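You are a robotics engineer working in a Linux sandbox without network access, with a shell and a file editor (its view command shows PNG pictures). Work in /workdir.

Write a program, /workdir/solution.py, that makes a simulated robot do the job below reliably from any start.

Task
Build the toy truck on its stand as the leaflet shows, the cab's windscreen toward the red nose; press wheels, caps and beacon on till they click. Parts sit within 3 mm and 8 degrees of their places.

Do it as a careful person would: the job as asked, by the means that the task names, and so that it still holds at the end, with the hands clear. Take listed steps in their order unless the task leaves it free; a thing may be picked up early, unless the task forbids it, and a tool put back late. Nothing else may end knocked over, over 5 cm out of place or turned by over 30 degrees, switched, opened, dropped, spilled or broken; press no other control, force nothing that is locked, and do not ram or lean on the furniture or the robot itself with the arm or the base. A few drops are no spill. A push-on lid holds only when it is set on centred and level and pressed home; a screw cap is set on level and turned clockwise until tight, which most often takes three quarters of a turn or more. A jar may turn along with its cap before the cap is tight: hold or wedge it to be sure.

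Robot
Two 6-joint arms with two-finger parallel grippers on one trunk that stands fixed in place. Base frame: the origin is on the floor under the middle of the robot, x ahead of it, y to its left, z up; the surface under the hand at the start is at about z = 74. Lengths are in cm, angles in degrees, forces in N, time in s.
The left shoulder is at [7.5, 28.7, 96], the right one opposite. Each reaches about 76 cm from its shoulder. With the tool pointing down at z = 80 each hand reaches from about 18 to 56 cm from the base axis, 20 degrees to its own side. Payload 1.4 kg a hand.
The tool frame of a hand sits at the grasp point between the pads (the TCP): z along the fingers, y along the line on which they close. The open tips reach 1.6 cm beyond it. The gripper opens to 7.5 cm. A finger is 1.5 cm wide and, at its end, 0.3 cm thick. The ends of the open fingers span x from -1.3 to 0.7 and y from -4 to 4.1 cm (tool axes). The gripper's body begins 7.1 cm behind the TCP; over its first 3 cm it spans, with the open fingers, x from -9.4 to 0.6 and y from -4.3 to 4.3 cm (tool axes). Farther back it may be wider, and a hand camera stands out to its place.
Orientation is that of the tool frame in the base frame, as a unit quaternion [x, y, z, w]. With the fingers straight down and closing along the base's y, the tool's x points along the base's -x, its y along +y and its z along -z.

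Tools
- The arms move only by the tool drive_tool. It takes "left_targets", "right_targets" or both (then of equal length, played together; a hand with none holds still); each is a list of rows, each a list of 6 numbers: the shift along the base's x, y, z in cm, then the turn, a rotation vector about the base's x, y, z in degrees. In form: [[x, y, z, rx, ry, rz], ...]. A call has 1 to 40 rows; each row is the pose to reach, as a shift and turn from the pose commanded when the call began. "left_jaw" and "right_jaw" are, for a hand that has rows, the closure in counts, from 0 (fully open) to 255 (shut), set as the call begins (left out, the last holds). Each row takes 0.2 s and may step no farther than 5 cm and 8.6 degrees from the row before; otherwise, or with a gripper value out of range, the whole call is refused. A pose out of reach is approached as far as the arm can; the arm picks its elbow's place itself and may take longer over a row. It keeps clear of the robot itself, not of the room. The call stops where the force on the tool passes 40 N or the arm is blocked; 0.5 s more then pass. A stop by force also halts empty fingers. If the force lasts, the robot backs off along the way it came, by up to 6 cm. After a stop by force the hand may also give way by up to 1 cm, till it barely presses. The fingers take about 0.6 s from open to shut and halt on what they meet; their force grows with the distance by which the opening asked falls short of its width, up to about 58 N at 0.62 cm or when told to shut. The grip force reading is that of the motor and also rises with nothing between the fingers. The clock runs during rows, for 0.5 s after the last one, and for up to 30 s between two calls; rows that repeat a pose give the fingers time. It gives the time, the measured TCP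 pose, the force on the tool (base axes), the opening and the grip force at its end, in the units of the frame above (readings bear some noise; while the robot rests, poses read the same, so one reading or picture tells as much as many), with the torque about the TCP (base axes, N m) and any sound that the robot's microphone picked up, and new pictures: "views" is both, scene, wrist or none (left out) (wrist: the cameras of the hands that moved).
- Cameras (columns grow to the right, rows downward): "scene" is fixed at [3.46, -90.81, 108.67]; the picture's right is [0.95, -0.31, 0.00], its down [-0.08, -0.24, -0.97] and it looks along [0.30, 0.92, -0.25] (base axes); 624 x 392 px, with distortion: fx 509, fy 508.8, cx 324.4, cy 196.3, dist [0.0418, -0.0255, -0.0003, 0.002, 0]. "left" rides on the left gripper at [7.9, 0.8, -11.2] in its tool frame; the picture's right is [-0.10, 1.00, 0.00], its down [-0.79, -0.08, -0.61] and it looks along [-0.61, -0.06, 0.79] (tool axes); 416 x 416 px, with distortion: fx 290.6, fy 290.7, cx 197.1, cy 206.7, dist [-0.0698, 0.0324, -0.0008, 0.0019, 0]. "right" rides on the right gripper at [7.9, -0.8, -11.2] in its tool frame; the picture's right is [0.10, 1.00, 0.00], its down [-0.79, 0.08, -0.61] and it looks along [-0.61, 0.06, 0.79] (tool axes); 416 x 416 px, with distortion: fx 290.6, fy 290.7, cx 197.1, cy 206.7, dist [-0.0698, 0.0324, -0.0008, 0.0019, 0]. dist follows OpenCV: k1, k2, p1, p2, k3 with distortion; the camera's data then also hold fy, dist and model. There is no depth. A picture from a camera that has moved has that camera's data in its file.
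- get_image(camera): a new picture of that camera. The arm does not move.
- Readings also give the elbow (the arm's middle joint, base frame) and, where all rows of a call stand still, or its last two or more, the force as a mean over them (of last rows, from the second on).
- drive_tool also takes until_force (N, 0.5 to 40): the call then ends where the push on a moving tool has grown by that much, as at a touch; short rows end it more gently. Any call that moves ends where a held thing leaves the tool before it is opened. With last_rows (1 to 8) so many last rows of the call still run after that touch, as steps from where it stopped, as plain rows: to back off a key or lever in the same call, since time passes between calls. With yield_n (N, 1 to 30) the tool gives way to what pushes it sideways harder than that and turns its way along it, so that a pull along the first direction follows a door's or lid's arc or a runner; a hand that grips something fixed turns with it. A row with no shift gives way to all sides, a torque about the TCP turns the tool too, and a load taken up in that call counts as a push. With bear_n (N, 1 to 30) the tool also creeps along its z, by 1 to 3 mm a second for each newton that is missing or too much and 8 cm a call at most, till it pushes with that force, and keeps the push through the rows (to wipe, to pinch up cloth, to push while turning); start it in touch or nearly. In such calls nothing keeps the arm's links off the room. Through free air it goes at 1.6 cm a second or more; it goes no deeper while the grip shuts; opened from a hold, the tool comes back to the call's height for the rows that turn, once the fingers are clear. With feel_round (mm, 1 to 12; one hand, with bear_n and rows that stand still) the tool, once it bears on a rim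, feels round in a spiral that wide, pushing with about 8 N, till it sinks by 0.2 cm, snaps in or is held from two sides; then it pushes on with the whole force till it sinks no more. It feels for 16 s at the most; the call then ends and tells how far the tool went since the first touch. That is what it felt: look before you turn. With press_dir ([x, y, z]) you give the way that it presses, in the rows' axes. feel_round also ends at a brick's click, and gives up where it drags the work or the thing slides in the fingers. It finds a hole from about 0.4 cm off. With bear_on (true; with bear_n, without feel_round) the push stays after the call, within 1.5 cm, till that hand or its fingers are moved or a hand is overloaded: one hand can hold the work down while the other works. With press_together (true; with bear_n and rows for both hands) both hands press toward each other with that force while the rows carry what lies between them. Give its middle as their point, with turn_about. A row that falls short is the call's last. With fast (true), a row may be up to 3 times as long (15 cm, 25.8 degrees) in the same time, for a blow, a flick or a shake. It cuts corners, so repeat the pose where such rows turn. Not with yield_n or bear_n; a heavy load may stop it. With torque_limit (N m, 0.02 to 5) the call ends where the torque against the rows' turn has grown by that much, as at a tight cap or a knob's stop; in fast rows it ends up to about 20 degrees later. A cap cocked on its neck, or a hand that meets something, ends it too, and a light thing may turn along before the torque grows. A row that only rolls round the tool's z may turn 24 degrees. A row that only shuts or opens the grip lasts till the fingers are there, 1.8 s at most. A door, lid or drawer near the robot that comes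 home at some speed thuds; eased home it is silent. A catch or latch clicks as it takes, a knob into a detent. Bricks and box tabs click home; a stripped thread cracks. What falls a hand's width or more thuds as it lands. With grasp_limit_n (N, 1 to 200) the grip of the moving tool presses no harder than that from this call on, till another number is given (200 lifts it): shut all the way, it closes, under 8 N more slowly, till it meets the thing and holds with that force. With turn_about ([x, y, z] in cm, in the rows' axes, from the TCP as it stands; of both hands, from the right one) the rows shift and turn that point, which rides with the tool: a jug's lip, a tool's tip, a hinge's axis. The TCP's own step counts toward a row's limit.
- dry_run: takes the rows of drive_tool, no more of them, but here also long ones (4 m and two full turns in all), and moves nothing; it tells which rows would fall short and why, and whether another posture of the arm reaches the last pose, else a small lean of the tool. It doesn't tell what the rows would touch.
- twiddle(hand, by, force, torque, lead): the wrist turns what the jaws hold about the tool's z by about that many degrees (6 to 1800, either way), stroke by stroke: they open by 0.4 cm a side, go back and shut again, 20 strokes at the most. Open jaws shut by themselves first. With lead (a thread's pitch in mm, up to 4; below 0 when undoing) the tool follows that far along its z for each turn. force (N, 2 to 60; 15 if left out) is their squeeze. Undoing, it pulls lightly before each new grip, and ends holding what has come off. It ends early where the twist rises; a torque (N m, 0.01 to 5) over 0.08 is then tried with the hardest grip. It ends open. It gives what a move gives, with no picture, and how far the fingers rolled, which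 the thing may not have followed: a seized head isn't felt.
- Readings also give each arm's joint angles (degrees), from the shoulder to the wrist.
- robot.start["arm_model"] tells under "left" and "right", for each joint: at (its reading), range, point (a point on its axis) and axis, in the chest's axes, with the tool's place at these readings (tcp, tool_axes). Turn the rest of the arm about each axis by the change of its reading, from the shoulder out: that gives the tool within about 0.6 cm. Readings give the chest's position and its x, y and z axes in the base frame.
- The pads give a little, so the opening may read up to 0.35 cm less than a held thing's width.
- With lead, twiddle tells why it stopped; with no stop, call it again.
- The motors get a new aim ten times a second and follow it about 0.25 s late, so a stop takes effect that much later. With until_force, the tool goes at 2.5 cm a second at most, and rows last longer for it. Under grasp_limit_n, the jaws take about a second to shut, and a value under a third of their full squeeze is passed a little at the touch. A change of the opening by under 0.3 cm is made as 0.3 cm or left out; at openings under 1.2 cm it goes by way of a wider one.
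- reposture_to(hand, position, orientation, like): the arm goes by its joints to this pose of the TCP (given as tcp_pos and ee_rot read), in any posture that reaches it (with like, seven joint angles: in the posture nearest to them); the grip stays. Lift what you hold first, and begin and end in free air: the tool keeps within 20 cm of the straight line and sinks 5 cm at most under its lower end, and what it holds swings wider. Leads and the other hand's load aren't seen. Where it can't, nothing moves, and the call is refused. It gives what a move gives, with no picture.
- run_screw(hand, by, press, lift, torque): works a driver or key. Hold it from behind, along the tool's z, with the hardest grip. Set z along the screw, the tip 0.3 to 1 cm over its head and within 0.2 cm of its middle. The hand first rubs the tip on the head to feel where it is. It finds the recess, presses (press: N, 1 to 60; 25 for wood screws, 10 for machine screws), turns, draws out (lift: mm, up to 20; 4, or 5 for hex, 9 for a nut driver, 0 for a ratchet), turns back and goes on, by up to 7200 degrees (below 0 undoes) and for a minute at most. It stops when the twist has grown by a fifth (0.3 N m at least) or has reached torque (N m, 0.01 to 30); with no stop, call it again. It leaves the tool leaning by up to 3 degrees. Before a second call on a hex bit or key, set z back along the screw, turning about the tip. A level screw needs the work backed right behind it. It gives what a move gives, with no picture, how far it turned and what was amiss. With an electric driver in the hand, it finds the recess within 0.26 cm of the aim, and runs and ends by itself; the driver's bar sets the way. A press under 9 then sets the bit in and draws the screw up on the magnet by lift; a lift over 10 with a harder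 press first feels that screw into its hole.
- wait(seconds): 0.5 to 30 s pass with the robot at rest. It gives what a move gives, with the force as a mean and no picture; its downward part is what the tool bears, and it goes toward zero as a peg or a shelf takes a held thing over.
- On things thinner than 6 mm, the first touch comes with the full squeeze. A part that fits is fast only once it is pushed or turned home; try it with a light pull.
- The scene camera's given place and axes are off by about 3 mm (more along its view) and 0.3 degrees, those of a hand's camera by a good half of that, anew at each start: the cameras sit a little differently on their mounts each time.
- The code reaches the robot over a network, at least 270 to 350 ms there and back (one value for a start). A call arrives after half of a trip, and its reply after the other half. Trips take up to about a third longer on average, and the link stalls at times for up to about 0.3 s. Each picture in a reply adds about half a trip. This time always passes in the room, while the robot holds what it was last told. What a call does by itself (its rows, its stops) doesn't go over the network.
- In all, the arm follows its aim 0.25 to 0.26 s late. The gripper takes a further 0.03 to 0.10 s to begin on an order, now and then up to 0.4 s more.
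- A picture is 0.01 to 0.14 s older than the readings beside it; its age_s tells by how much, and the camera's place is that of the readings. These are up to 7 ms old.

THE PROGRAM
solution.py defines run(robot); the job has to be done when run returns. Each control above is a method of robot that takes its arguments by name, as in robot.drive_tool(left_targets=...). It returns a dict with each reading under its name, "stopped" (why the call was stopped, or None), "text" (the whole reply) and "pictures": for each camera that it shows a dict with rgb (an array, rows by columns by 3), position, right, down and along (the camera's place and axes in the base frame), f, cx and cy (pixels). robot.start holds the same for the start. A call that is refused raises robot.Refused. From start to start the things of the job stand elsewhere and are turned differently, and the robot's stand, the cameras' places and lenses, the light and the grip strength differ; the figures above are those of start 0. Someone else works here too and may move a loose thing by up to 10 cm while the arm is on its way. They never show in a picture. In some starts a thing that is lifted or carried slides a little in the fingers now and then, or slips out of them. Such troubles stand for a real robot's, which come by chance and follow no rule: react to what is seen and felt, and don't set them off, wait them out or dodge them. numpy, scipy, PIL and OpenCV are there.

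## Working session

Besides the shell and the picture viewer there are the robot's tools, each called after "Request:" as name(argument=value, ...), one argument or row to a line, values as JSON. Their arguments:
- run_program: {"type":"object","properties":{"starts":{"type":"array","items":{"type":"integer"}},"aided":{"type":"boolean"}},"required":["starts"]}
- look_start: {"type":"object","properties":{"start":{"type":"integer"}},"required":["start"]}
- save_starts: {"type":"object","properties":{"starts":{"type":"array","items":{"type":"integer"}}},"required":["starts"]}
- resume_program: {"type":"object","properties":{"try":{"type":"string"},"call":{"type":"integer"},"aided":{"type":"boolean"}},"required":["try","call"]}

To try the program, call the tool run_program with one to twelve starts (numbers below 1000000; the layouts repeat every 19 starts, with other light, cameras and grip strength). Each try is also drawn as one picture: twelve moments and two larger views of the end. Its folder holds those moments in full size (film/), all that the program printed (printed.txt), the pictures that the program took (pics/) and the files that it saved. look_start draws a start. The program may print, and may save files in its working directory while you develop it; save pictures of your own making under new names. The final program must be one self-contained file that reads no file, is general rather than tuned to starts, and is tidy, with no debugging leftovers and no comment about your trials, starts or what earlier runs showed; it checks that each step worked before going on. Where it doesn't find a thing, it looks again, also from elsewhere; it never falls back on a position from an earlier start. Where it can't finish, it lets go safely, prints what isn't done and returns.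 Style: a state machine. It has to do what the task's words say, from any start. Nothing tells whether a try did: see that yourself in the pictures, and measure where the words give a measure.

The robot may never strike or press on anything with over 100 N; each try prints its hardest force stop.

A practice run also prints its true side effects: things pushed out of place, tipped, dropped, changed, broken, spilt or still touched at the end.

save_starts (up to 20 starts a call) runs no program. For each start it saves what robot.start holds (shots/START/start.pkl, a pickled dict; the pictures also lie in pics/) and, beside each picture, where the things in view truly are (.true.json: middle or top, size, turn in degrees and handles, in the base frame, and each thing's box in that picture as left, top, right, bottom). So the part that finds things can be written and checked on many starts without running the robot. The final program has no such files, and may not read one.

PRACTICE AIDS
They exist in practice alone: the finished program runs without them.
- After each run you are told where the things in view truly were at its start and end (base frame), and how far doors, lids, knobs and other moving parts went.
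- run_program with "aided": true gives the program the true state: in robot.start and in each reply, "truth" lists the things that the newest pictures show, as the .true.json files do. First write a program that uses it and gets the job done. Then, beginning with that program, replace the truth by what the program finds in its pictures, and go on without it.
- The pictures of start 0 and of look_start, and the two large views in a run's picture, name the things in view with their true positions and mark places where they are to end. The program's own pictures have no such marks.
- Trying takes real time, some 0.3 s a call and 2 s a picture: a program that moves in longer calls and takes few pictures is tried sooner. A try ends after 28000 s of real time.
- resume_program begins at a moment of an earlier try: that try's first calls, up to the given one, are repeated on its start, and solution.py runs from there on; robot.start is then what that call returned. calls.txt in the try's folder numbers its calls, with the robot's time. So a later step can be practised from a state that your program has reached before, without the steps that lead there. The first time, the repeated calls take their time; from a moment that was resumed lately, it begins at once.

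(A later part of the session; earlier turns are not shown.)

```bash
cd /workdir; cat src/a_geom.py src/b_shapes.py src/c_parts.py
```

```text
"""Builds the toy truck on its stand, step by step as the leaflet shows.

Lengths are in cm, angles in radians unless a name says degrees, and poses are 4 x 4 matrices.
"""
from functools import lru_cache
from itertools import product

import cv2
import numpy as np
from scipy.optimize import least_squares
from scipy.spatial import ConvexHull, cKDTree
from scipy.spatial.transform import Rotation

# ---------------------------------------------------------------- geometry

DEG = np.pi / 180
EX, EY, EZ = np.eye(3)


def unit(v):
    v = np.asarray(v, float)
    return v / (np.linalg.norm(v, axis=-1, keepdims=True) + 1e-12)


def turn(axis, angle=1.0):
    """Rotation matrix of the rotation vector axis * angle."""
    return cv2.Rodrigues(np.asarray(axis, float) * angle)[0]


def rotvec(matrix):
    sine = np.array([matrix[2, 1] - matrix[1, 2], matrix[0, 2] - matrix[2, 0], matrix[1, 0] - matrix[0, 1]]) / 2
    size, cosine = np.sqrt(sine @ sine), (matrix[0, 0] + matrix[1, 1] + matrix[2, 2] - 1) / 2
    if cosine < -0.9:
        return Rotation.from_matrix(matrix).as_rotvec()
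    return sine * np.arctan2(size, cosine) / max(size, 1e-12)


def pose(position=(0, 0, 0), rotation=None):
    result = np.eye(4)
    result[:3, 3] = position
    if rotation is not None:
        result[:3, :3] = rotation
    return result


def flat_pose(x, y, z, yaw):
    return pose((x, y, z), turn(EZ, yaw))


def yaw_of(frame):
    return np.arctan2(frame[1, 0], frame[0, 0])


def inverse(frame):
    return pose(-frame[:3, :3].T @ frame[:3, 3], frame[:3, :3].T)


def apply(frame, points):
    return np.asarray(points, float) @ frame[:3, :3].T + frame[:3, 3]


def shifted(frame, offset):
    return pose(frame[:3, 3] + offset, frame[:3, :3])


def twisted(frame, twist):
    """The frame shifted by twist[:3] and turned about its origin by twist[3:], in base axes."""
    return pose(frame[:3, 3] + twist[:3], turn(twist[3:]) @ frame[:3, :3])


def twist_between(start, end):
    return np.r_[end[:3, 3] - start[:3, 3], rotvec(end[:3, :3] @ start[:3, :3].T)]


def about(point, rotation):
    """The motion that turns space about a point."""
    return pose(point - rotation @ point, rotation)


def swing(source, target):
    """The least rotation that takes one direction into another."""
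    axis = np.cross(source, target)
    angle = np.arctan2(np.linalg.norm(axis), np.dot(source, target))
    if np.linalg.norm(axis) < 1e-9:
        axis = np.cross(source, np.eye(3)[np.argmin(np.abs(source))])
    return turn(unit(axis), angle)


def axes_from(y_axis, z_axis):
    """Rotation with the given y axis and a z axis as near as may be to the given one."""
    y_axis = unit(y_axis)
    x_axis = unit(np.cross(y_axis, z_axis))
    return np.column_stack([x_axis, y_axis, np.cross(x_axis, y_axis)])


def angle_between(a, b):
    return np.arccos(np.clip(np.dot(unit(a), unit(b)), -1, 1))


def spread(shift, rotation, axes=None):
    """Covariance of a twist from its deviations (cm, degrees) along the given axes."""
    deviations = np.r_[np.broadcast_to(shift, 3), np.broadcast_to(rotation, 3) * DEG]
    basis = np.kron(np.eye(2), np.eye(3) if axes is None else axes)
    return basis @ np.diag(deviations ** 2) @ basis.T


def ramp(value, zero, one):
    return np.clip((value - zero) / (one - zero), 0, 1)


# ---------------------------------------------------------------- shapes

COLOURS = ['any', 'mat', 'wood', 'red', 'orange', 'yellow', 'blue', 'green', 'white', 'bright', 'grey', 'black']


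class Solid:
    """A convex prism: an outline in x and y that runs from low to high in z.

    high may give a height for each corner, which makes the top slope.
    """

    def __init__(self, outline, low, high, colour, top=None, smooth=False, frame=None, taper=1.0):
        outline = np.asarray(outline, float)
        middle = outline.mean(axis=0)
        count = len(outline)
        frame = np.eye(4) if frame is None else frame
        lower = np.c_[outline, np.full(count, low)]
        upper = np.c_[middle + (outline - middle) * taper, np.broadcast_to(high, count)]
        self.corners = apply(frame, np.r_[lower, upper])
        lower, upper = self.corners[:count], self.corners[count:]
        sides = unit(np.cross(np.roll(lower, -1, axis=0) - lower, upper - lower))
        roof = unit(np.cross(upper[1] - upper[0], upper[2] - upper[0]))
        normals = np.r_[sides, [-frame[:3, 2], roof]]
        anchors = np.r_[lower, [lower[0], upper[0]]]
        self.planes = np.c_[normals, -(normals * anchors).sum(axis=1)]
        self.colours = [colour] * (count + 1) + [top or colour]
        self.edges = []
        for i in range(count):
            j = (i + 1) % count
            self.edges += [(lower[i], lower[j], i, count, True), (upper[j], upper[i], i, count + 1, True),
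                           (lower[j], upper[j], i, j, not smooth)]

    def top(self, frame, x, y, grow):
        """The height of the solid at this pose over each point of the floor; 0 beside it."""
        normals = self.planes[:, :3] @ frame[:3, :3].T
        offsets = self.planes[:, 3] - normals @ frame[:3, 3] - grow * np.hypot(normals[:, 0], normals[:, 1])
        rise = np.where(np.abs(normals[:, 2]) < 1e-4, 1e-4, normals[:, 2])
        heights = -(x[..., None] * normals[:, 0] + y[..., None] * normals[:, 1] + offsets) / rise
        top, bottom = heights[..., rise > 0].min(axis=-1), heights[..., rise < 0].max(axis=-1)
        return np.where(top >= bottom, top, 0)


def rectangle(x_low, x_high, y_low, y_high):
    (x0, x1), (y0, y1) = sorted((x_low, x_high)), sorted((y_low, y_high))
    return np.array([[x0, y0], [x1, y0], [x1, y1], [x0, y1]], float)


def circle(radius, x=0.0, y=0.0, count=24):
    angles = (np.arange(count) + 0.5) * 2 * np.pi / count
    reach = radius * (1 + (np.pi / count) ** 2 / 3)
    return np.c_[x + reach * np.cos(angles), y + reach * np.sin(angles)]


def box(x_low, x_high, y_low, y_high, z_low, z_high, colour, **options):
    return Solid(rectangle(x_low, x_high, y_low, y_high), z_low, z_high, colour, **options)


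def cylinder(radius, low, high, colour, x=0.0, y=0.0, count=24, **options):
    return Solid(circle(radius, x, y, count), low, high, colour, smooth=True, **options)


def fence(x_low, x_high, y_low, y_high, wall, height, colour):
    """Four low walls whose outer faces form the given rectangle."""
    (x0, x1), (y0, y1) = sorted((x_low, x_high)), sorted((y_low, y_high))
    return [box(x0, x1, y0, y0 + wall, 0, height, colour), box(x0, x1, y1 - wall, y1, 0, height, colour),
            box(x0, x0 + wall, y0, y1, 0, height, colour), box(x1 - wall, x1, y0, y1, 0, height, colour)]


def patch(outline, height, colour, ground, frame=None):
    """A flat mark of one colour on a face of another."""
    frame = np.eye(4) if frame is None else frame
    return apply(frame, np.c_[outline, np.full(len(outline), height)]), frame[:3, 2], colour, ground


class Shape:
    """A rigid thing of solids and marks, with points along the edges that a camera can find.

    Each point has a tangent and, for the faces to its left and right, a normal and a colour.
    Solids given as plain take up room and hide things, but their edges are not sought.
    """

    def __init__(self, solids, marks=(), plain=(), step=0.2, creases=True):
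        self.solids = list(solids) + list(plain)
        self.corners = np.concatenate([solid.corners for solid in self.solids])
        self.planes = np.concatenate([solid.planes for solid in self.solids])
        self.first_plane = np.cumsum([0] + [len(solid.planes) for solid in self.solids[:-1]])
        self.middle, self.half = (self.corners.min(axis=0) + self.corners.max(axis=0)) / 2, np.ptp(self.corners, axis=0) / 2
        self.radius = np.linalg.norm(self.corners - self.middle, axis=1).max()
        lines = [(a, b, solid.planes[left, :3], solid.planes[right, :3], solid.colours[left],
                  solid.colours[right], sharp and (creases or solid.colours[left] != solid.colours[right]))
                 for solid in solids for a, b, left, right, sharp in solid.edges]
        solid_lines = len(lines)
        for outline, normal, colour, ground in marks:
            lines += [(a, b, normal, normal, colour, ground, True)
                      for a, b in zip(outline, np.roll(outline, -1, axis=0))]
        rows = []
        for index, (a, b, left, right, left_colour, right_colour, sharp) in enumerate(lines):
            length = np.linalg.norm(b - a)
            count = max(1, int(round(length / step)))
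            for share in (np.arange(count) + 0.5) / count:
                rows.append([*(a + share * (b - a)), *((b - a) / length), *left, *right,
                             COLOURS.index(left_colour), COLOURS.index(right_colour), sharp,
                             length / count / step, index >= solid_lines])
        rows = self.without_seams(np.array(rows, float).reshape(-1, 17))
        self.points, self.tangents, self.left, self.right = (rows[:, i:i + 3] for i in (0, 3, 6, 9))
        self.colours = rows[:, 12:14].astype(int)
        self.sharp = rows[:, 14] > 0
        self.weights = np.minimum(rows[:, 15], 1)
        self.telling = rows[:, 16] > 0
        cloud = np.r_[self.corners, self.points]
        self.cloud = cloud[np.unique(np.round(cloud / 0.22), axis=0, return_index=True)[1]]

    def without_seams(self, rows):
        """Drops edge points that are buried or lie in a plain joint; a half buried edge becomes a flat line."""
        points, tangents, marked = rows[:, :3], rows[:, 3:6], rows[:, 16] > 0
        bare, flush = [], []
        colours = np.array([COLOURS.index(solid.colours[0]) for solid in self.solids])
        for normals, sense in ((rows[:, 6:9], 1), (rows[:, 9:12], -1)):
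            inward = 0.03 * sense * np.cross(normals, tangents)
            bare.append(self.distance(points + inward + 0.01 * normals) > 0)
            beyond = self.distances(points - inward - 0.01 * normals)
            flush.append((beyond.min(axis=1) < 0) & (colours[beyond.argmin(axis=1)] == rows[:, 12])
                         & (self.distance(points - inward + 0.01 * normals) > 0))
        seam = ((bare[0] & flush[0]) | (bare[1] & flush[1])) & (bare[0] != bare[1])
        only_left, only_right = bare[0] & ~bare[1] & ~marked, bare[1] & ~bare[0] & ~marked
        rows[only_left, 9:12], rows[only_left, 13] = rows[only_left, 6:9], 0
        rows[only_right, 6:9], rows[only_right, 12] = rows[only_right, 9:12], 0
        return rows[(bare[0] | bare[1]) & (marked | ~seam)]

    def hides(self, eye, points, grow=0.0, short=0.06):
        """Which of the points (own frame) lie in or behind this shape, seen from the eye."""
        start = self.planes[:, :3] @ eye + self.planes[:, 3] - grow
        rays = points - eye
        rate = rays @ self.planes[:, :3].T
        crossing = -start / np.where(np.abs(rate) < 1e-9, 1e-9, rate)
        entry = np.maximum.reduceat(np.where(rate < 0, crossing, 0), self.first_plane, axis=1)
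        leave = np.minimum.reduceat(np.where(rate >= 0, crossing, 9), self.first_plane, axis=1)
        limit = 1 - short / np.linalg.norm(rays, axis=1)
        return (entry < np.minimum(leave, limit[:, None])).any(axis=1)

    def distances(self, points):
        """A lower bound of each point's distance from each solid, negative inside it."""
        return np.maximum.reduceat(points @ self.planes[:, :3].T + self.planes[:, 3], self.first_plane, axis=1)

    def distance(self, points):
        return self.distances(points).min(axis=1)

    def near(self, points, margin):
        """Those of the points that lie within a margin of the shape's bounding box."""
        return points[(np.abs(points - self.middle) < self.half + margin).all(axis=1)]

# ---------------------------------------------------------------- the kit

TABLE_LEVEL, MAT_LEVEL, CHASSIS_LEVEL = 74.0, 75.1, 77.1
CORNERS = [(1, 1), (1, -1), (-1, 1), (-1, -1)]
POST_X, POST_Y, POST_HEIGHT = 8.4, 1.9, 3.5
AXLE_X = 2.06
MAT_BOX = (-33.8, 33.8, -19.5, 10.4)
ALONG_X = pose(rotation=axes_from(EZ, EX))
ALONG_Y = pose(rotation=axes_from(EX, EY))


def face(position, normal):
    """A frame on an upright face: x runs level along it, y up and z out."""
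    return pose(position, axes_from(EZ, normal))


def chassis_shape():
    """The chassis on its stand: x points to the nose, and the origin is on the plate's top."""
    floor = MAT_LEVEL - CHASSIS_LEVEL
    solids = [box(-9.3, 9.3, -3.9, 3.9, -0.4, 0, 'wood'), box(-10.2, 10.2, -2.15, 2.15, floor, -0.4, 'wood')]
    marks = [patch(rectangle(7.7, 9.3, -1.1, 1.1), 0, 'red', 'any')]
    for sx, sy in CORNERS:
        solids += fence(sx * 0.7, sx * 7.6, sy * 1.4, sy * 3.9, 0.2, 0.6, 'wood')
        solids.append(cylinder(0.24, 0, POST_HEIGHT, 'wood', sx * POST_X, sy * POST_Y, count=12))
    for side in (1, -1):
        solids += [box(-1.6, 1.6, side * 4.0, side * 4.8, floor, 0, 'wood'),
                   box(side * 9.4, side * 10.2, -1.2, 1.2, -0.4, 0, 'wood')]
        marks.append(patch(rectangle(7.7, 9.3, side * 2.7, side * 3.9), 0, 'red', 'any'))
    return Shape(solids, marks, step=0.25)


def mat_shape():
    """The mat, in the axes of the chassis that stands on it, with the origin on its top."""
    return Shape([], [patch(rectangle(*MAT_BOX), 0, 'mat', 'any')], step=1.0,
                 plain=[box(*MAT_BOX, TABLE_LEVEL - MAT_LEVEL, -0.02, 'wood')])


def leaflet_shape():
    """The leaflet on its easel, in the chassis's axes, with the origin at the middle of its foot."""
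    lean = pose(rotation=turn(EX, 60 * DEG))
    outline = rectangle(-22, 22, 0, 30.5)
    return Shape([], [patch(outline, 0, 'white', 'any', lean)], step=1.0,
                 plain=[Solid(outline, -3, -0.02, 'white', frame=lean)])


def motor_shape():
    """x points to the gearbox end and z along the axle."""
    can = circle(1.0, count=28)
    can[:, 1] = can[:, 1].clip(-0.72, 0.72)
    can = can[np.sort(ConvexHull(can).vertices)]
    solids = [box(-0.55, 3.15, -1.1, 1.1, -0.93, 0.93, 'yellow'),
              Solid(can, -2.75, -0.55, 'grey', smooth=True, frame=ALONG_X),
              Solid(can, -3.15, -2.75, 'black', smooth=True, frame=ALONG_X),
              cylinder(0.44, 0.93, 1.33, 'any', AXLE_X, count=12),
              cylinder(0.26, 1.33, 2.25, 'any', AXLE_X, count=12)]
    return Shape(solids, step=0.15)


def wheel_shape():
    """z points out of the closed face."""
    return Shape([cylinder(2.1, -0.52, 0.52, 'black', count=48), cylinder(2.03, 0.52, 0.78, 'red', count=48),
                  cylinder(2.03, -0.78, -0.52, 'red', count=48)], creases=False)


def sleeve_shape(colour, radius, length, hole, through):
    """A spacer, cap or beacon: the hole is at the end toward -z."""
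    below = pose((0, 0, -length / 2), turn(EX, np.pi))
    marks = [patch(circle(hole, count=12), 0, 'any', colour, below)]
    if through:
        marks.append(patch(circle(hole, count=12), length / 2, 'any', colour))
    return Shape([cylinder(radius, -length / 2, length / 2, colour)], marks, step=0.12)


def cab_shape():
    """x points out of the windscreen, and the origin is in the middle of the box."""
    marks = [patch(rectangle(-1.9, 1.9, 0.1, 1.55), 0, 'any', 'orange', face((2.0, 0, 0), EX))]
    for side in (1, -1):
        marks.append(patch(rectangle(-side * 0.1, -side * 1.6, 0.2, 1.4), 0, 'any', 'orange',
                           face((0, side * 2.3, 0), side * EY)))
    return Shape([box(-2.0, 2.0, -2.3, 2.3, -1.8, 1.8, 'orange'), cylinder(0.24, 1.8, 2.55, 'any', count=12)], marks)


def battery_shape():
    return Shape([box(low, high, -1.3, 1.3, -0.8, 0.8, colour)
                  for low, high, colour in ((-2.3, -0.73, 'black'), (-0.73, 0.73, 'white'), (0.73, 2.3, 'black'))])


def deck_shape():
    """x points to the cab's frame, and the origin is on the plate's top."""
    solids = ([box(-9.3, 9.3, -2.8, 2.8, -0.4, 0, 'white')] + fence(2.3, 6.9, -2.6, 2.6, 0.2, 0.5, 'orange')
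              + fence(-6.2, -1.0, -1.6, 1.6, 0.2, 0.5, 'wood'))
    marks = [patch(circle(0.28, sx * POST_X, sy * POST_Y, 12), 0, 'any', 'white') for sx, sy in CORNERS]
    return Shape(solids, marks, step=0.25)


class Kind:
    """A sort of part: its shape, the colour it is found by, and the ways it can rest on a level."""

    def __init__(self, name, count, shape, colour, rests, sizes=None, anchor=(0, 0, 0), spun=False, period=360):
        self.name, self.count, self.shape, self.colour = name, count, shape, colour
        self.sizes, self.anchor, self.spun, self.period = sizes, np.array(anchor, float), spun, period
        self.rests = []
        for rotation in rests:
            upright = spun and abs(rotation[2, 2]) > 0.99
            yaws = [0.0] if upright else np.arange(0, period, 20) * DEG
            self.rests.append((rotation, -(shape.corners @ rotation[2]).min(), yaws))

    def __repr__(self):
        return self.name


def rolled(*degrees):
    return [turn(EX, angle * DEG) for angle in degrees]


def pitched(*degrees):
    return [turn(EY, angle * DEG) for angle in degrees]


CHASSIS = Kind('chassis', 1, chassis_shape(), 'wood', [])
MAT = Kind('mat', 1, mat_shape(), 'mat', [])
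LEAFLET = Kind('leaflet', 1, leaflet_shape(), 'white', [])
DECK = Kind('deck', 1, deck_shape(), 'orange', rolled(0), (1.5, 16), anchor=(4.6, 0, 0.3))
MOTOR = Kind('motor', 4, motor_shape(), 'yellow', rolled(0, 90, -90, 140, -140) + pitched(90, -90), (2, 22), anchor=(1.3, 0, 0))
WHEEL = Kind('wheel', 4, wheel_shape(), 'red', rolled(0, 90), (2, 26), spun=True)
SPACER = Kind('spacer', 4, sleeve_shape('blue', 0.65, 2.3, 0.27, True), 'blue', rolled(0, 90), (0.6, 6), spun=True, period=180)
CAP = Kind('cap', 4, sleeve_shape('white', 0.65, 1.4, 0.25, False), 'bright', rolled(0, 90), (0.5, 4.5), spun=True)
BEACON = Kind('beacon', 1, sleeve_shape('green', 0.8, 1.8, 0.25, False), 'green', rolled(0, 90), (0.8, 7), spun=True)
CAB = Kind('cab', 1, cab_shape(), 'orange', rolled(0, 90, -90) + pitched(90, -90), (7, 45))
BATTERY = Kind('battery', 1, battery_shape(), 'bright', rolled(0, 90), (1.5, 9), period=180)
LOOSE_KINDS = [DECK, MOTOR, WHEEL, CAB, SPACER, BEACON, CAP, BATTERY]

# ---------------------------------------------------------------- the gripper

FINGER_OUTLINES = [([(0.56, 1.6), (-0.64, 1.6), (-2.78, -1.2), (0.6, -1.2)], 0.27, 0.75),
                   ([(0.6, -1.2), (-2.9, -1.2), (-6.2, -4.0), (0.6, -4.0)], 0.75, 1.75),
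                   ([(0.6, -4.0), (-6.2, -4.0), (-9.4, -5.1), (-9.4, -7.1), (0.6, -7.1)], 2.4, 2.4)]


def finger_solids(side, opening):
    """The sections of one finger in the tool frame, from its tip back."""
    frame = pose((0, side * (opening / 2 + 0.03), 0), np.column_stack([EX, -side * EZ, side * EY]))
    solids = []
    for outline, thin, thick in FINGER_OUTLINES:
        outline = np.array(outline)[::-side]
        heights = np.interp(outline[:, 1], [outline[:, 1].min(), outline[:, 1].max()], [thick, thin])
        solids.append(Solid(outline * [1, -side], 0, heights, 'black', frame=frame))
    return solids


@lru_cache(maxsize=200)
def finger_shape(opening):
    """Both fingers and the gripper's body, as the hand's own camera sees them."""
    left, right = finger_solids(1, opening), finger_solids(-1, opening)
    return Shape([left[0], right[0]], plain=left[1:] + right[1:] + [box(-9.4, 0.8, -6.4, 6.4, -10, -5.6, 'black')],
                 creases=False)


@lru_cache(maxsize=200)
def hand_shape(side, opening):
    """The room that a hand takes up, with its wrist and camera, and with some to spare far from the tips."""
    camera = pose((7.9, 0.78 * side, -11.3), axes_from([-0.79, -0.08 * side, -0.61], [-0.61, -0.06 * side, 0.79]))
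    reach = opening / 2 + 2.7
    body = [box(-9.7, 0.8, -reach, reach, -7.1, -4.9, 'black'), box(-9.4, 0.8, -5.0, 5.0, -8.6, -7.1, 'black'),
            box(-9.0, -1.0, -3.4, 3.4, -11.4, -8.6, 'black'), cylinder(3.2, -19.5, -11.4, 'black', -4.4, count=8),
            box(-2.0, 8.0, -1.2, 1.2, -13.0, -11.4, 'black'), box(-1.3, 1.3, -1.3, 1.3, -2.5, 0.3, 'black', frame=camera)]
    return Shape(finger_solids(1, opening) + finger_solids(-1, opening) + body, step=0.45)
```

```bash
cd /workdir; cat src/d_vision.py src/e_arm.py src/f_belief.py
```

```text
# ---------------------------------------------------------------- vision

MAT_TINT = np.array([-0.42, -0.17, np.log(110)])
MARGIN = 10


def chroma(rgb):
    """Log ratios of red and blue to green."""
    logs = np.log(rgb + 4)
    return logs[..., 0] - logs[..., 1], logs[..., 2] - logs[..., 1]


def colour_shares(rgb):
    """For balanced colours, how far each pixel belongs to each of COLOURS (0 to 1)."""
    a, b = chroma(rgb)
    light = rgb.mean(axis=-1)
    lit = ramp(rgb.max(axis=-1), 22, 40)
    neutral = ramp(np.hypot(a - 0.01, b), 0.2, 0.1)
    shares = {
        'any': np.ones_like(a),
        'mat': ramp(a, -0.12, -0.26) * ramp(b, -0.42, -0.32) * ramp(b, 0.12, 0.0),
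        'wood': ramp(a, -0.16, -0.02) * ramp(a, 0.42, 0.3) * ramp(b, -0.14, -0.22) * ramp(b, -0.7, -0.55) * lit,
        'red': ramp(a, 0.3, 0.5) * ramp(b + 0.15 * a, -0.36, -0.2) * lit,
        'orange': ramp(a, 0.24, 0.38) * ramp(b + 0.15 * a, -0.2, -0.36) * lit,
        'yellow': ramp(b, -0.45, -0.65) * ramp(a, -0.2, -0.05) * ramp(a, 0.42, 0.3) * lit,
        'blue': ramp(b, 0.1, 0.28) * ramp(a, -0.03, -0.16),
        'green': ramp(b, -0.27, -0.4) * ramp(a, -0.25, -0.42) * lit,
        'white': neutral * ramp(light, 45, 80),
        'bright': neutral * ramp(light, 90, 115),
        'grey': ramp(np.hypot(a + 0.05, b), 0.26, 0.14) * ramp(light, 25, 45),
        'black': ramp(np.hypot(a, b), 0.34, 0.18) * ramp(light, 100, 75),
    }
    return np.stack([shares[name] for name in COLOURS], axis=-1).astype(np.float32)


class Lens:
    """Takes distortion, colour cast and exposure out of one camera's pictures, going by the green mat."""

    def __init__(self, picture):
        height, width = picture['rgb'].shape[:2]
        self.f = picture['f']
        self.centre = np.array([picture['cx'], picture['cy']]) + MARGIN
        given = np.array([[self.f, 0, picture['cx']], [0, picture.get('fy', self.f), picture['cy']], [0, 0, 1]])
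        ideal = np.array([[self.f, 0, self.centre[0]], [0, self.f, self.centre[1]], [0, 0, 1]])
        self.size = (width + 2 * MARGIN, height + 2 * MARGIN)
        self.maps = cv2.initUndistortRectifyMap(given, np.array(picture.get('dist', np.zeros(5)), float), None,
                                                ideal, self.size, cv2.CV_32FC1)
        self.inside = ((self.maps[0] > 3) & (self.maps[0] < width - 4)
                       & (self.maps[1] > 3) & (self.maps[1] < height - 4))
        self.casts = []

    def develop(self, picture):
        rgb = cv2.remap(picture['rgb'].astype(np.float32), *self.maps, cv2.INTER_CUBIC,
                        borderMode=cv2.BORDER_REPLICATE).clip(0, 255)
        coarse = cv2.resize(rgb, None, fx=0.25, fy=0.25, interpolation=cv2.INTER_AREA)
        a, b = chroma(coarse)
        on_mat = (a < -0.22) & (coarse[..., 1] > 50) & (np.abs(b + 0.17) < 0.22)
        if on_mat.mean() > 0.04:
            self.casts.append([np.median(a[on_mat]), np.median(b[on_mat]), np.log(np.percentile(coarse[on_mat, 1], 80))])
        red, blue, light = np.median(self.casts[-15:], axis=0) - MAT_TINT if self.casts else np.zeros(3)
        return rgb * np.exp(-light - np.array([red, 0, blue])).astype(np.float32)


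class View:
    """A picture and the pose of its camera."""

    def __init__(self, lens, picture, camera):
        self.lens, self.camera = lens, camera
        self.rgb = lens.develop(picture)
        self.smooth = cv2.GaussianBlur(self.rgb, (0, 0), 0.6)
        self.shares = colour_shares(self.smooth)

    def share(self, colour):
        return self.shares[..., COLOURS.index(colour)]

    def project(self, points):
        local = apply(inverse(self.camera), points)
        return self.lens.centre + self.lens.f * local[..., :2] / np.maximum(local[..., 2:], 0.5)

    def rays(self, pixels):
        flat = (np.asarray(pixels, float) - self.lens.centre) / self.lens.f
        return unit(np.concatenate([flat, np.ones_like(flat[..., :1])], axis=-1)) @ self.camera[:3, :3].T

    def on_level(self, pixels, height):
        rays, eye = self.rays(pixels), self.camera[:3, 3]
        return eye + rays * (height - eye[2]) / np.minimum(rays[..., 2:], -1e-3)

    def sees(self, points, others=()):
        """Which points lie in the picture with nothing known in front of them."""
        pixels = np.round(self.project(points)).astype(int)
        seen = ((pixels >= 0) & (pixels < self.lens.size)).all(axis=1)
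        seen &= (points - self.camera[:3, 3]) @ self.camera[:3, 2] > 1
        seen[seen] = self.lens.inside[pixels[seen, 1], pixels[seen, 0]]
        eye = self.camera[:3, 3]
        rays = unit(points - eye)
        for shape, frame in others:
            to_middle = apply(frame, shape.middle) - eye
            near = seen & (to_middle @ to_middle - (rays @ to_middle) ** 2 < (shape.radius + 0.2) ** 2)
            if near.any():
                back = inverse(frame)
                seen[near] = ~shape.hides(apply(back, eye), apply(back, points[near]), grow=0.05, short=0.2)
        return seen


def sample(image, pixels):
    return cv2.remap(image, pixels[..., 0].astype(np.float32), pixels[..., 1].astype(np.float32),
                     cv2.INTER_LINEAR, borderMode=cv2.BORDER_REPLICATE)


class Edges:
    """The edge points of a shape that a view should show, and what it shows across each of them."""

    STEP = 0.5

    def __init__(self, view, shape, frame, reach, others=()):
        self.view = view
        eye = apply(inverse(frame), view.camera[:3, 3])
        sight = eye - shape.points
        left, right = (sight * shape.left).sum(axis=1) > 0, (sight * shape.right).sum(axis=1) > 0
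        index = np.flatnonzero((left != right) | (left & shape.sharp))
        index = index[view.sees(apply(frame, shape.points[index]), others)]
        if len(index):
            index = index[~shape.hides(eye, shape.points[index], grow=-0.01)]
        self.points, self.weights = shape.points[index], shape.weights[index]
        if not len(index):
            return
        self.pixels = view.project(apply(frame, self.points))
        along = view.project(apply(frame, self.points + 0.01 * shape.tangents[index])) - self.pixels
        along = unit(along)
        rightward = np.c_[-along[:, 1], along[:, 0]]
        left, right = left[index], right[index]
        self.normals = np.where(left[:, None], rightward, -rightward)
        inner = np.where(left, shape.colours[index, 0], shape.colours[index, 1])
        outer = np.where(left & right, shape.colours[index, 1], -1)
        beside = view.rays(self.pixels + 1.5 * self.normals) @ frame[:3, :3]
        before_own = outer < 0
        before_own[before_own] = shape.hides(eye, eye + 200 * beside[before_own])
        outer[before_own] = 0
        self.telling = np.where((outer < 0) & (inner > 0) | shape.telling[index], 1.0, 0.1) * self.weights
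        self.telling[inner == COLOURS.index('black')] *= 0.35
        self.along, self.inner, self.outer = along, inner, outer
        if reach:
            self.scan(reach)

    def best_shifts(self, radius, count=1):
        """The shifts (px) of all points together at which the colours beside them suit best."""
        chosen = np.flatnonzero((self.inner > 0) & (self.telling > 0.5 * self.weights))
        chosen = chosen[::max(1, len(chosen) // 250)]
        if not len(chosen):
            return np.zeros((1, 2))
        steps = np.arange(-int(radius / 2), int(radius / 2) + 1) * 2
        shifts = np.stack(np.meshgrid(steps, steps), axis=-1).reshape(-1, 2)
        shares = []
        for side in (-2.5, 2.5):
            pixels = np.round(self.pixels[chosen] + side * self.normals[chosen]).astype(int) + shifts[:, None]
            pixels = pixels.clip(0, np.array(self.view.lens.size) - 1)
            shares.append(self.view.shares[pixels[..., 1], pixels[..., 0], self.inner[chosen]])
        scores = (shares[0] * (1 - shares[1])) @ self.weights[chosen] * (1 - 0.1 * (shifts ** 2).sum(axis=1) / radius ** 2)
        best = []
        for _ in range(count):
            best.append(shifts[scores.argmax()])
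            scores[np.linalg.norm(shifts - best[-1], axis=1) < 7] = -1
        return np.array(best)

    def scan(self, reach):
        """Finds the colour steps across each point and rates how well they suit its faces."""
        along, inner, outer = self.along, self.inner, self.outer
        pad = 5
        steps = np.arange(-int(reach / self.STEP) - pad, int(reach / self.STEP) + pad + 1) * self.STEP
        line = self.pixels[:, None] + steps[None, :, None] * self.normals[:, None]
        rgb = sum(sample(self.view.rgb, line + k * along[:, None]) for k in (-1, 0, 1)) / 3
        change = rgb[:, 4:] + rgb[:, 3:-1] - rgb[:, 1:-3] - rgb[:, :-4]
        level = cv2.blur(rgb.mean(axis=2), (13, 1))[:, 2:-2] + 25
        grey = change.mean(axis=2)
        strength = np.sqrt(0.5 * grey ** 2 + 1.5 * ((change - grey[..., None]) ** 2).sum(axis=2))
        before, here, after = (strength[:, pad - 2 + k:strength.shape[1] - pad + 2 + k] for k in (-1, 0, 1))
        bend = np.minimum(before - 2 * here + after, -1e-6)
        self.offsets = steps[pad:-pad] + self.STEP * np.clip(0.5 * (before - after) / bend, -0.5, 0.5)
        contrast = here / level[:, pad - 2:level.shape[1] - pad + 2]
        column, row = np.moveaxis(np.round(line).astype(int).clip(0, np.array(self.view.lens.size) - 1), -1, 0)
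        own, other = (self.view.shares[row, column, colour[:, None]] for colour in (inner, np.maximum(outer, 0)))
        middle = rgb.shape[1] // 2
        self.telling = self.telling * (0.15 + 0.85 * ramp(rgb[:, middle - 5:middle + 6].max(axis=(1, 2)), 35, 75))
        count = here.shape[1]
        within = np.maximum(own[:, :count], own[:, 2:count + 2])
        beyond = np.where((outer < 0)[:, None], 1 - 0.85 * np.minimum(own[:, -count:], own[:, -count - 2:-2]),
                          np.maximum(other[:, -count:], other[:, -count - 2:-2]))
        beyond = np.where(((inner == 0) & (outer < 0))[:, None], 1, beyond)
        self.ratings = ((here >= before) & (here > after)) * ramp(contrast, 0.05, 0.3) * within * beyond

    def match(self, frame, width):
        """Per point: how far the best step lies from it (px), its rating, and the gain of a twist."""
        world = apply(frame, self.points)
        moved = ((self.view.project(world) - self.pixels) * self.normals).sum(axis=1)
        gaps = self.offsets - moved[:, None]
        ratings = self.ratings / (1 + (gaps / width) ** 2) ** 2
        best = np.arange(len(gaps)), ratings.argmax(axis=1)
        local = apply(inverse(self.view.camera), world)
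        depth = local[:, 2:]
        slope = np.c_[self.normals, -(self.normals * local[:, :2]).sum(axis=1, keepdims=True) / depth]
        slope = (self.view.lens.f * slope / depth) @ self.view.camera[:3, :3].T
        return gaps[best], ratings[best], np.c_[slope, np.cross(world - frame[:3, 3], slope)]


class Fit:
    """The pose of a shape that best suits the edges in some views and a prior guess.

    quality is the share of the expected edge that was found, and support its amount.
    """

    NOISE = 1.0

    def __init__(self, shape, guess, covariance, views, others=(), widths=(6, 3, 1.5, 0.8), start=None):
        self.frame = guess if start is None else start
        prior = np.linalg.inv(covariance)
        self.information = np.zeros((6, 6))
        self.quality = self.support = self.expected = 0.0
        for width in widths:
            scans = [Edges(view, shape, self.frame, 2 * width + 1.5, others) for view in views]
            self.scans = [scan for scan in scans if len(scan.points)]
            if not self.scans:
                break
            for _ in range(4):
                gaps, ratings, gains = (np.concatenate(part) for part in
                                        zip(*(scan.match(self.frame, width) for scan in self.scans)))
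                shares = np.concatenate([scan.weights for scan in self.scans])
                weights = shares * ratings / (self.NOISE ** 2 + 0.25 * width ** 2)
                self.information = gains.T @ (gains * weights[:, None])
                pull = gains.T @ (weights * gaps) + prior @ twist_between(self.frame, guess)
                self.frame = twisted(self.frame, np.linalg.solve(self.information + prior, pull))
            telling = np.concatenate([scan.telling for scan in self.scans])
            self.support, self.expected = (telling * ratings).sum(), telling.sum()
            self.quality = self.support / self.expected
        self.covariance = np.linalg.inv(self.information + prior)
        change = twist_between(guess, self.frame)
        self.pull = prior @ change
        self.surprise = change @ self.pull



def silhouette(view, shape, frame, mask, value, corner=(0, 0), rim=0):
    """Paints a shape's outline into a mask whose first pixel lies at the given corner."""
    for solid in shape.solids:
        corners = apply(frame, solid.corners)
        if ((corners - view.camera[:3, 3]) @ view.camera[:3, 2]).max() > 1:
            hull = cv2.convexHull(np.round(4 * (view.project(corners) - corner)).clip(-9000, 9000).astype(np.int32))
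            cv2.fillConvexPoly(mask, hull, value, shift=2)
            if rim:
                cv2.polylines(mask, [hull], True, value, rim, shift=2)


class Patch:
    """The part of a picture round a pixel that has the colours of one kind of part."""

    def __init__(self, view, kind, pixel, radius, others):
        self.view, self.shape = view, kind.shape
        self.corner = np.maximum(np.round(pixel - radius - 4), 0).astype(int)
        window = tuple(slice(low, int(middle + radius + 5)) for low, middle in zip(self.corner[::-1], pixel[::-1]))
        colours = {solid.colours[0] for solid in kind.shape.solids} - {'any'}
        self.clear = view.lens.inside[window].astype(np.uint8)
        for shape, frame in others:
            if shape.radius < 20:
                silhouette(view, shape, frame, self.clear, 0, self.corner)
        self.own = np.max([view.share(colour)[window] for colour in colours], axis=0) * self.clear
        key = ((view.share(kind.colour)[window] > 0.5) * self.clear).astype(np.uint8)
        count, labels, stats, middles = cv2.connectedComponentsWithStats(key)
        apart = np.linalg.norm(middles[1:] + self.corner - pixel, axis=1) - np.sqrt(stats[1:, cv2.CC_STAT_AREA])
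        self.key = labels == (1 + apart.argmin() if count > 1 else -1)

    def overlap(self, frame):
        """How well the shape at this pose covers the patch, and the patch fills it (0 to 1)."""
        mask = np.zeros(self.clear.shape, np.uint8)
        silhouette(self.view, self.shape, frame, mask, 1, self.corner)
        mask = (mask & self.clear) > 0
        return self.own[mask].sum() / (mask.sum() + (self.key & ~mask).sum() + 1)

# ---------------------------------------------------------------- the arms

SIDES = {'left': 1, 'right': -1}
SHOULDER = np.array([6.0, 30.0, 96.0])
SHOULDER_OUT, UPPER_ARM, FOREARM, ELBOW_OUT, WRIST_LINK = 2.0, 26.4, 24.5, 6.0, 7.41
WRIST_TO_TCP = np.array([4.4, 0.0, 16.62])
JOINT_RANGE = np.array([[-148, 173], [-88, 118], [18, 175], [-88, 88], [2, 178], [-118, 118]]) * DEG


def axis_turns(axis, angles):
    """Rotations about one of the three axes, for any number of angles."""
    angles = np.asarray(angles, float)
    result = np.zeros(angles.shape + (3, 3))
    i, j = (axis + 1) % 3, (axis + 2) % 3
    result[..., axis, axis] = 1
    result[..., i, i] = result[..., j, j] = np.cos(angles)
    result[..., j, i] = np.sin(angles)
    result[..., i, j] = -result[..., j, i]
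    return result


def arm_chain(side, joints):
    """For joint angles (..., 6): a point on each joint's axis, the axes, and the tool's pose."""
    joints = np.asarray(joints, float)
    links = [(SHOULDER * [1, side, 1], 2, -side, 0), ([SHOULDER_OUT, 0, 0], 1, 1, 0), ([0, 0, UPPER_ARM], 1, 1, 0),
             ([-ELBOW_OUT, 0, FOREARM], 1, 1, 0), ([0, 0, WRIST_LINK], 0, -side, np.pi / 2), ([0, 0, 0], 2, -side, 0)]
    place, rotation = np.zeros(joints.shape[:-1] + (3,)), np.eye(3)
    points, axes = [], []
    for index, (offset, axis, sense, zero) in enumerate(links):
        place = place + rotation @ np.asarray(offset, float)
        rotation = rotation @ axis_turns(axis, sense * (joints[..., index] - zero))
        points.append(place)
        axes.append(sense * rotation[..., axis])
    tool = np.zeros(joints.shape[:-1] + (4, 4))
    tool[..., :3, :3], tool[..., :3, 3], tool[..., 3, 3] = rotation, place + rotation @ WRIST_TO_TCP, 1
    return np.stack(points, axis=-2), np.stack(axes, axis=-2), tool


def arm_joints(side, tools):
    """Joint angles for tool poses (..., 4, 4); not a number where the arm is too short."""
    rotation = tools[..., :3, :3]
    wrist = tools[..., :3, 3] - rotation @ WRIST_TO_TCP - SHOULDER * [1, side, 1]
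    heading = np.arctan2(wrist[..., 1], wrist[..., 0])
    local = axis_turns(2, -heading) @ rotation
    pitch = np.arctan2(local[..., 0, 2], local[..., 2, 2]) % (2 * np.pi)
    local = axis_turns(1, -pitch) @ local
    out = np.hypot(wrist[..., 0], wrist[..., 1]) - SHOULDER_OUT - WRIST_LINK * np.sin(pitch)
    up = wrist[..., 2] - WRIST_LINK * np.cos(pitch)
    lower = np.hypot(FOREARM, ELBOW_OUT)
    cosine = (out ** 2 + up ** 2 - UPPER_ARM ** 2 - lower ** 2) / (2 * UPPER_ARM * lower)
    bend = np.arccos(np.where(np.abs(cosine) <= 1, cosine, np.nan))
    shoulder = np.arctan2(out, up) - np.arctan2(lower * np.sin(bend), UPPER_ARM + lower * np.cos(bend))
    elbow = bend + np.arctan2(ELBOW_OUT, FOREARM)
    return np.stack([-side * heading, shoulder, elbow, pitch - shoulder - elbow,
                     np.pi / 2 - side * np.arctan2(-local[..., 1, 2], local[..., 2, 2]),
                     -side * np.arctan2(-local[..., 0, 1], local[..., 0, 0])], axis=-1)


def joint_room(joints):
    """How far joint angles are from their nearest limit; negative beyond it or out of reach."""
    room = np.minimum(joints - JOINT_RANGE[:, 0], JOINT_RANGE[:, 1] - joints).min(axis=-1)
    return np.nan_to_num(room, nan=-1.0)


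def joint_loads(side, joints):
    """The arm's own weight as a torque (N m) on each joint."""
    points, axes, tool = arm_chain(side, joints)
    loads = np.zeros(np.shape(joints))
    centres = [(points[..., k, :] + points[..., k + 1, :]) / 2 for k in (1, 2, 3)]
    centres += [tool[..., :3, 3] + tool[..., :3, :3] @ [-4.4, 0, back] for back in (-15, -8)]
    for link, (mass, centre) in enumerate(zip((1.3, 1.0, 0.45, 0.4, 0.7), centres), start=2):
        arms = centre[..., None, :] - points[..., :link, :]
        loads[..., :link] += 0.0981 * mass * (np.cross(arms, -EZ) * axes[..., :link, :]).sum(axis=-1)
    return loads

# ---------------------------------------------------------------- the estimate

def carry(offset):
    """Takes a twist about one point into the same motion about a point at this offset from it."""
    result = np.eye(6)
    result[:3, 3:] = np.cross(offset, np.eye(3))
    return result


class Belief:
    """A Kalman filter over the arms' errors and the poses of all things.

    A pose is kept in the frame of its parent: a hand, another thing, or None for the room. An arm's
    errors are a shift and tilt of its base, the offsets of its joints, how they give under load, and
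    a play that is lost as the arm moves on.
    """

    ARM_SPREAD = np.r_[[1.5] * 3, [0.4 * DEG] * 3, np.array([1.5, 2, 2, 4, 3, 3]) * DEG,
                       np.array([0, 0.15, 0.3, 0.7, 1.0, 0.7]) * DEG]
    PLAY = np.array([0.1, 0.1, 0.15, 0.25, 0.25, 0.25]) * DEG
    PLAY_SPAN = 40 * DEG
    PIVOT = np.array([40.0, 0.0, MAT_LEVEL])

    def __init__(self):
        self.values, self.parents, self.slots, self.joints = {}, {}, {}, {}
        self.covariance = np.zeros((0, 0))
        for hand in SIDES:
            deviations = np.r_[self.ARM_SPREAD, self.PLAY]
            self.put(hand, np.zeros(len(deviations)), np.diag(deviations ** 2))

    def put(self, key, value, covariance, parent=None):
        """Begins an estimate anew."""
        if key not in self.slots:
            self.slots[key] = slice(len(self.covariance), len(self.covariance) + len(covariance))
            self.covariance = np.pad(self.covariance, (0, len(covariance)))
        slot = self.slots[key]
        self.covariance[slot, :] = self.covariance[:, slot] = 0
        self.covariance[slot, slot] = covariance
        self.values[key], self.parents[key] = value, parent

    def drop(self, key):
        slot = self.slots.pop(key)
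        self.covariance = np.delete(np.delete(self.covariance, slot, axis=0), slot, axis=1)
        for name, other in self.slots.items():
            if other.start > slot.start:
                self.slots[name] = slice(other.start - 6, other.stop - 6)
        del self.values[key], self.parents[key]

    def loosen(self, key, covariance):
        self.covariance[self.slots[key], self.slots[key]] += covariance

    def loosen_arm(self, hand):
        """Allows for a play well beyond the usual."""
        self.loosen(hand, np.diag(np.r_[np.zeros(18), 3 * self.PLAY] ** 2))

    def read_joints(self, hand, joints):
        moved = np.linalg.norm(joints - self.joints.get(hand, joints))
        keep = np.exp(-moved / self.PLAY_SPAN - 0.03 * min(moved / DEG, 1))
        play = slice(self.slots[hand].stop - 6, self.slots[hand].stop)
        self.values[hand] = self.values[hand] * np.r_[np.ones(18), np.full(6, keep)]
        self.covariance[play, :] *= keep
        self.covariance[:, play] *= keep
        self.covariance[play, play] += np.diag(self.PLAY ** 2 * (1 - keep ** 2))
        self.joints[hand] = joints

    def arm_base(self, hand):
        errors = self.values[hand]
        return pose(errors[:3]) @ about(self.PIVOT, turn(errors[3:6]))

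    def joint_errors(self, hand, joints):
        errors = self.values[hand]
        keep = np.exp(-np.linalg.norm(joints - self.joints[hand], axis=-1, keepdims=True) / self.PLAY_SPAN)
        return errors[6:12] + errors[12:18] * joint_loads(SIDES[hand], joints) + errors[18:] * keep

    def tool_at(self, hand, joints):
        """Where the tool truly is at these joint readings."""
        return self.arm_base(hand) @ arm_chain(SIDES[hand], joints + self.joint_errors(hand, joints))[2]

    def joints_for(self, hand, tools):
        """The joint readings at which the tool truly has these poses."""
        true = arm_joints(SIDES[hand], inverse(self.arm_base(hand)) @ tools)
        return true - self.joint_errors(hand, true - self.joint_errors(hand, true))

    def frame(self, key):
        if key is None:
            return np.eye(4)
        if key in SIDES:
            return self.tool_at(key, self.joints[key])
        return self.frame(self.parents[key]) @ self.values[key]

    def linearised(self, key):
        """A pose in the room, and how its twist follows from the filter's state."""
        gain = np.zeros((6, len(self.covariance)))
        if key is None:
            return np.eye(4), gain
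        if key in SIDES:
            joints, base = self.joints[key], self.arm_base(key)
            points, axes, tool = arm_chain(SIDES[key], joints + self.joint_errors(key, joints))
            points, axes, tool = apply(base, points), axes @ base[:3, :3].T, base @ tool
            turns = np.c_[np.cross(axes, tool[:3, 3] - points), axes].T
            gain[:, self.slots[key]] = np.c_[carry(tool[:3, 3] - self.PIVOT), turns,
                                             turns * joint_loads(SIDES[key], joints), turns]
            return tool, gain
        parent, gain = self.linearised(self.parents[key])
        frame = parent @ self.values[key]
        gain = carry(frame[:3, 3] - parent[:3, 3]) @ gain
        gain[:, self.slots[key]] += np.kron(np.eye(2), parent[:3, :3])
        return frame, gain

    def relative(self, key, other):
        """A pose in the room, and how it moves with the state against another one."""
        frame, gain = self.linearised(key)
        base, base_gain = self.linearised(other)
        return frame, base, gain - carry(frame[:3, 3] - base[:3, 3]) @ base_gain

    def doubt(self, key, other):
        """Covariance, in base axes, of one pose as seen from another."""
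        gain = self.relative(key, other)[2]
        return gain @ self.covariance @ gain.T

    def hand_over(self, key, parent):
        """From now on the thing keeps its place against this parent."""
        frame, base, gain = self.relative(key, parent)
        gain = np.kron(np.eye(2), base[:3, :3].T) @ gain
        slot, shared = self.slots[key], gain @ self.covariance
        own = shared @ gain.T
        self.covariance[slot, :], self.covariance[:, slot] = shared, shared.T
        self.covariance[slot, slot] = own
        self.values[key], self.parents[key] = inverse(base) @ frame, parent

    def absorb(self, key, other, anchor, frame, information, pull, alone=False):
        """Takes in a finding: with the other at the anchor, the thing would lie about at this frame.

        The finding's log likelihood is pull . t - t . information . t / 2 for a twist t of the frame.
        With alone, no estimate but the thing's own is changed.
        """
        before, step = dict(self.values), np.zeros(len(self.covariance))
        for _ in range(3):
            now, base, gain = self.relative(key, other)
            motion = anchor @ inverse(base)
            gain = np.kron(np.eye(2), motion[:3, :3]) @ gain
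            error = twist_between(frame, motion @ now) - gain @ step
            shared = self.covariance @ gain.T
            weight = shared @ np.linalg.inv(np.eye(6) + information @ gain @ shared)
            last, step = step, weight @ (pull - information @ error)
            for name, slot in self.slots.items():
                self.values[name] = before[name] + step[slot] if name in SIDES else twisted(before[name], step[slot])
            if np.abs(gain @ (step - last)).max() < 0.01:
                break
        learnt = weight @ information @ shared.T
        if alone:
            self.values = {**before, key: self.values[key]}
            kept = np.ones(len(learnt), bool)
            kept[self.slots[key]] = False
            learnt[np.ix_(kept, kept)] = 0
        self.covariance -= learnt
        self.covariance = (self.covariance + self.covariance.T) / 2
```

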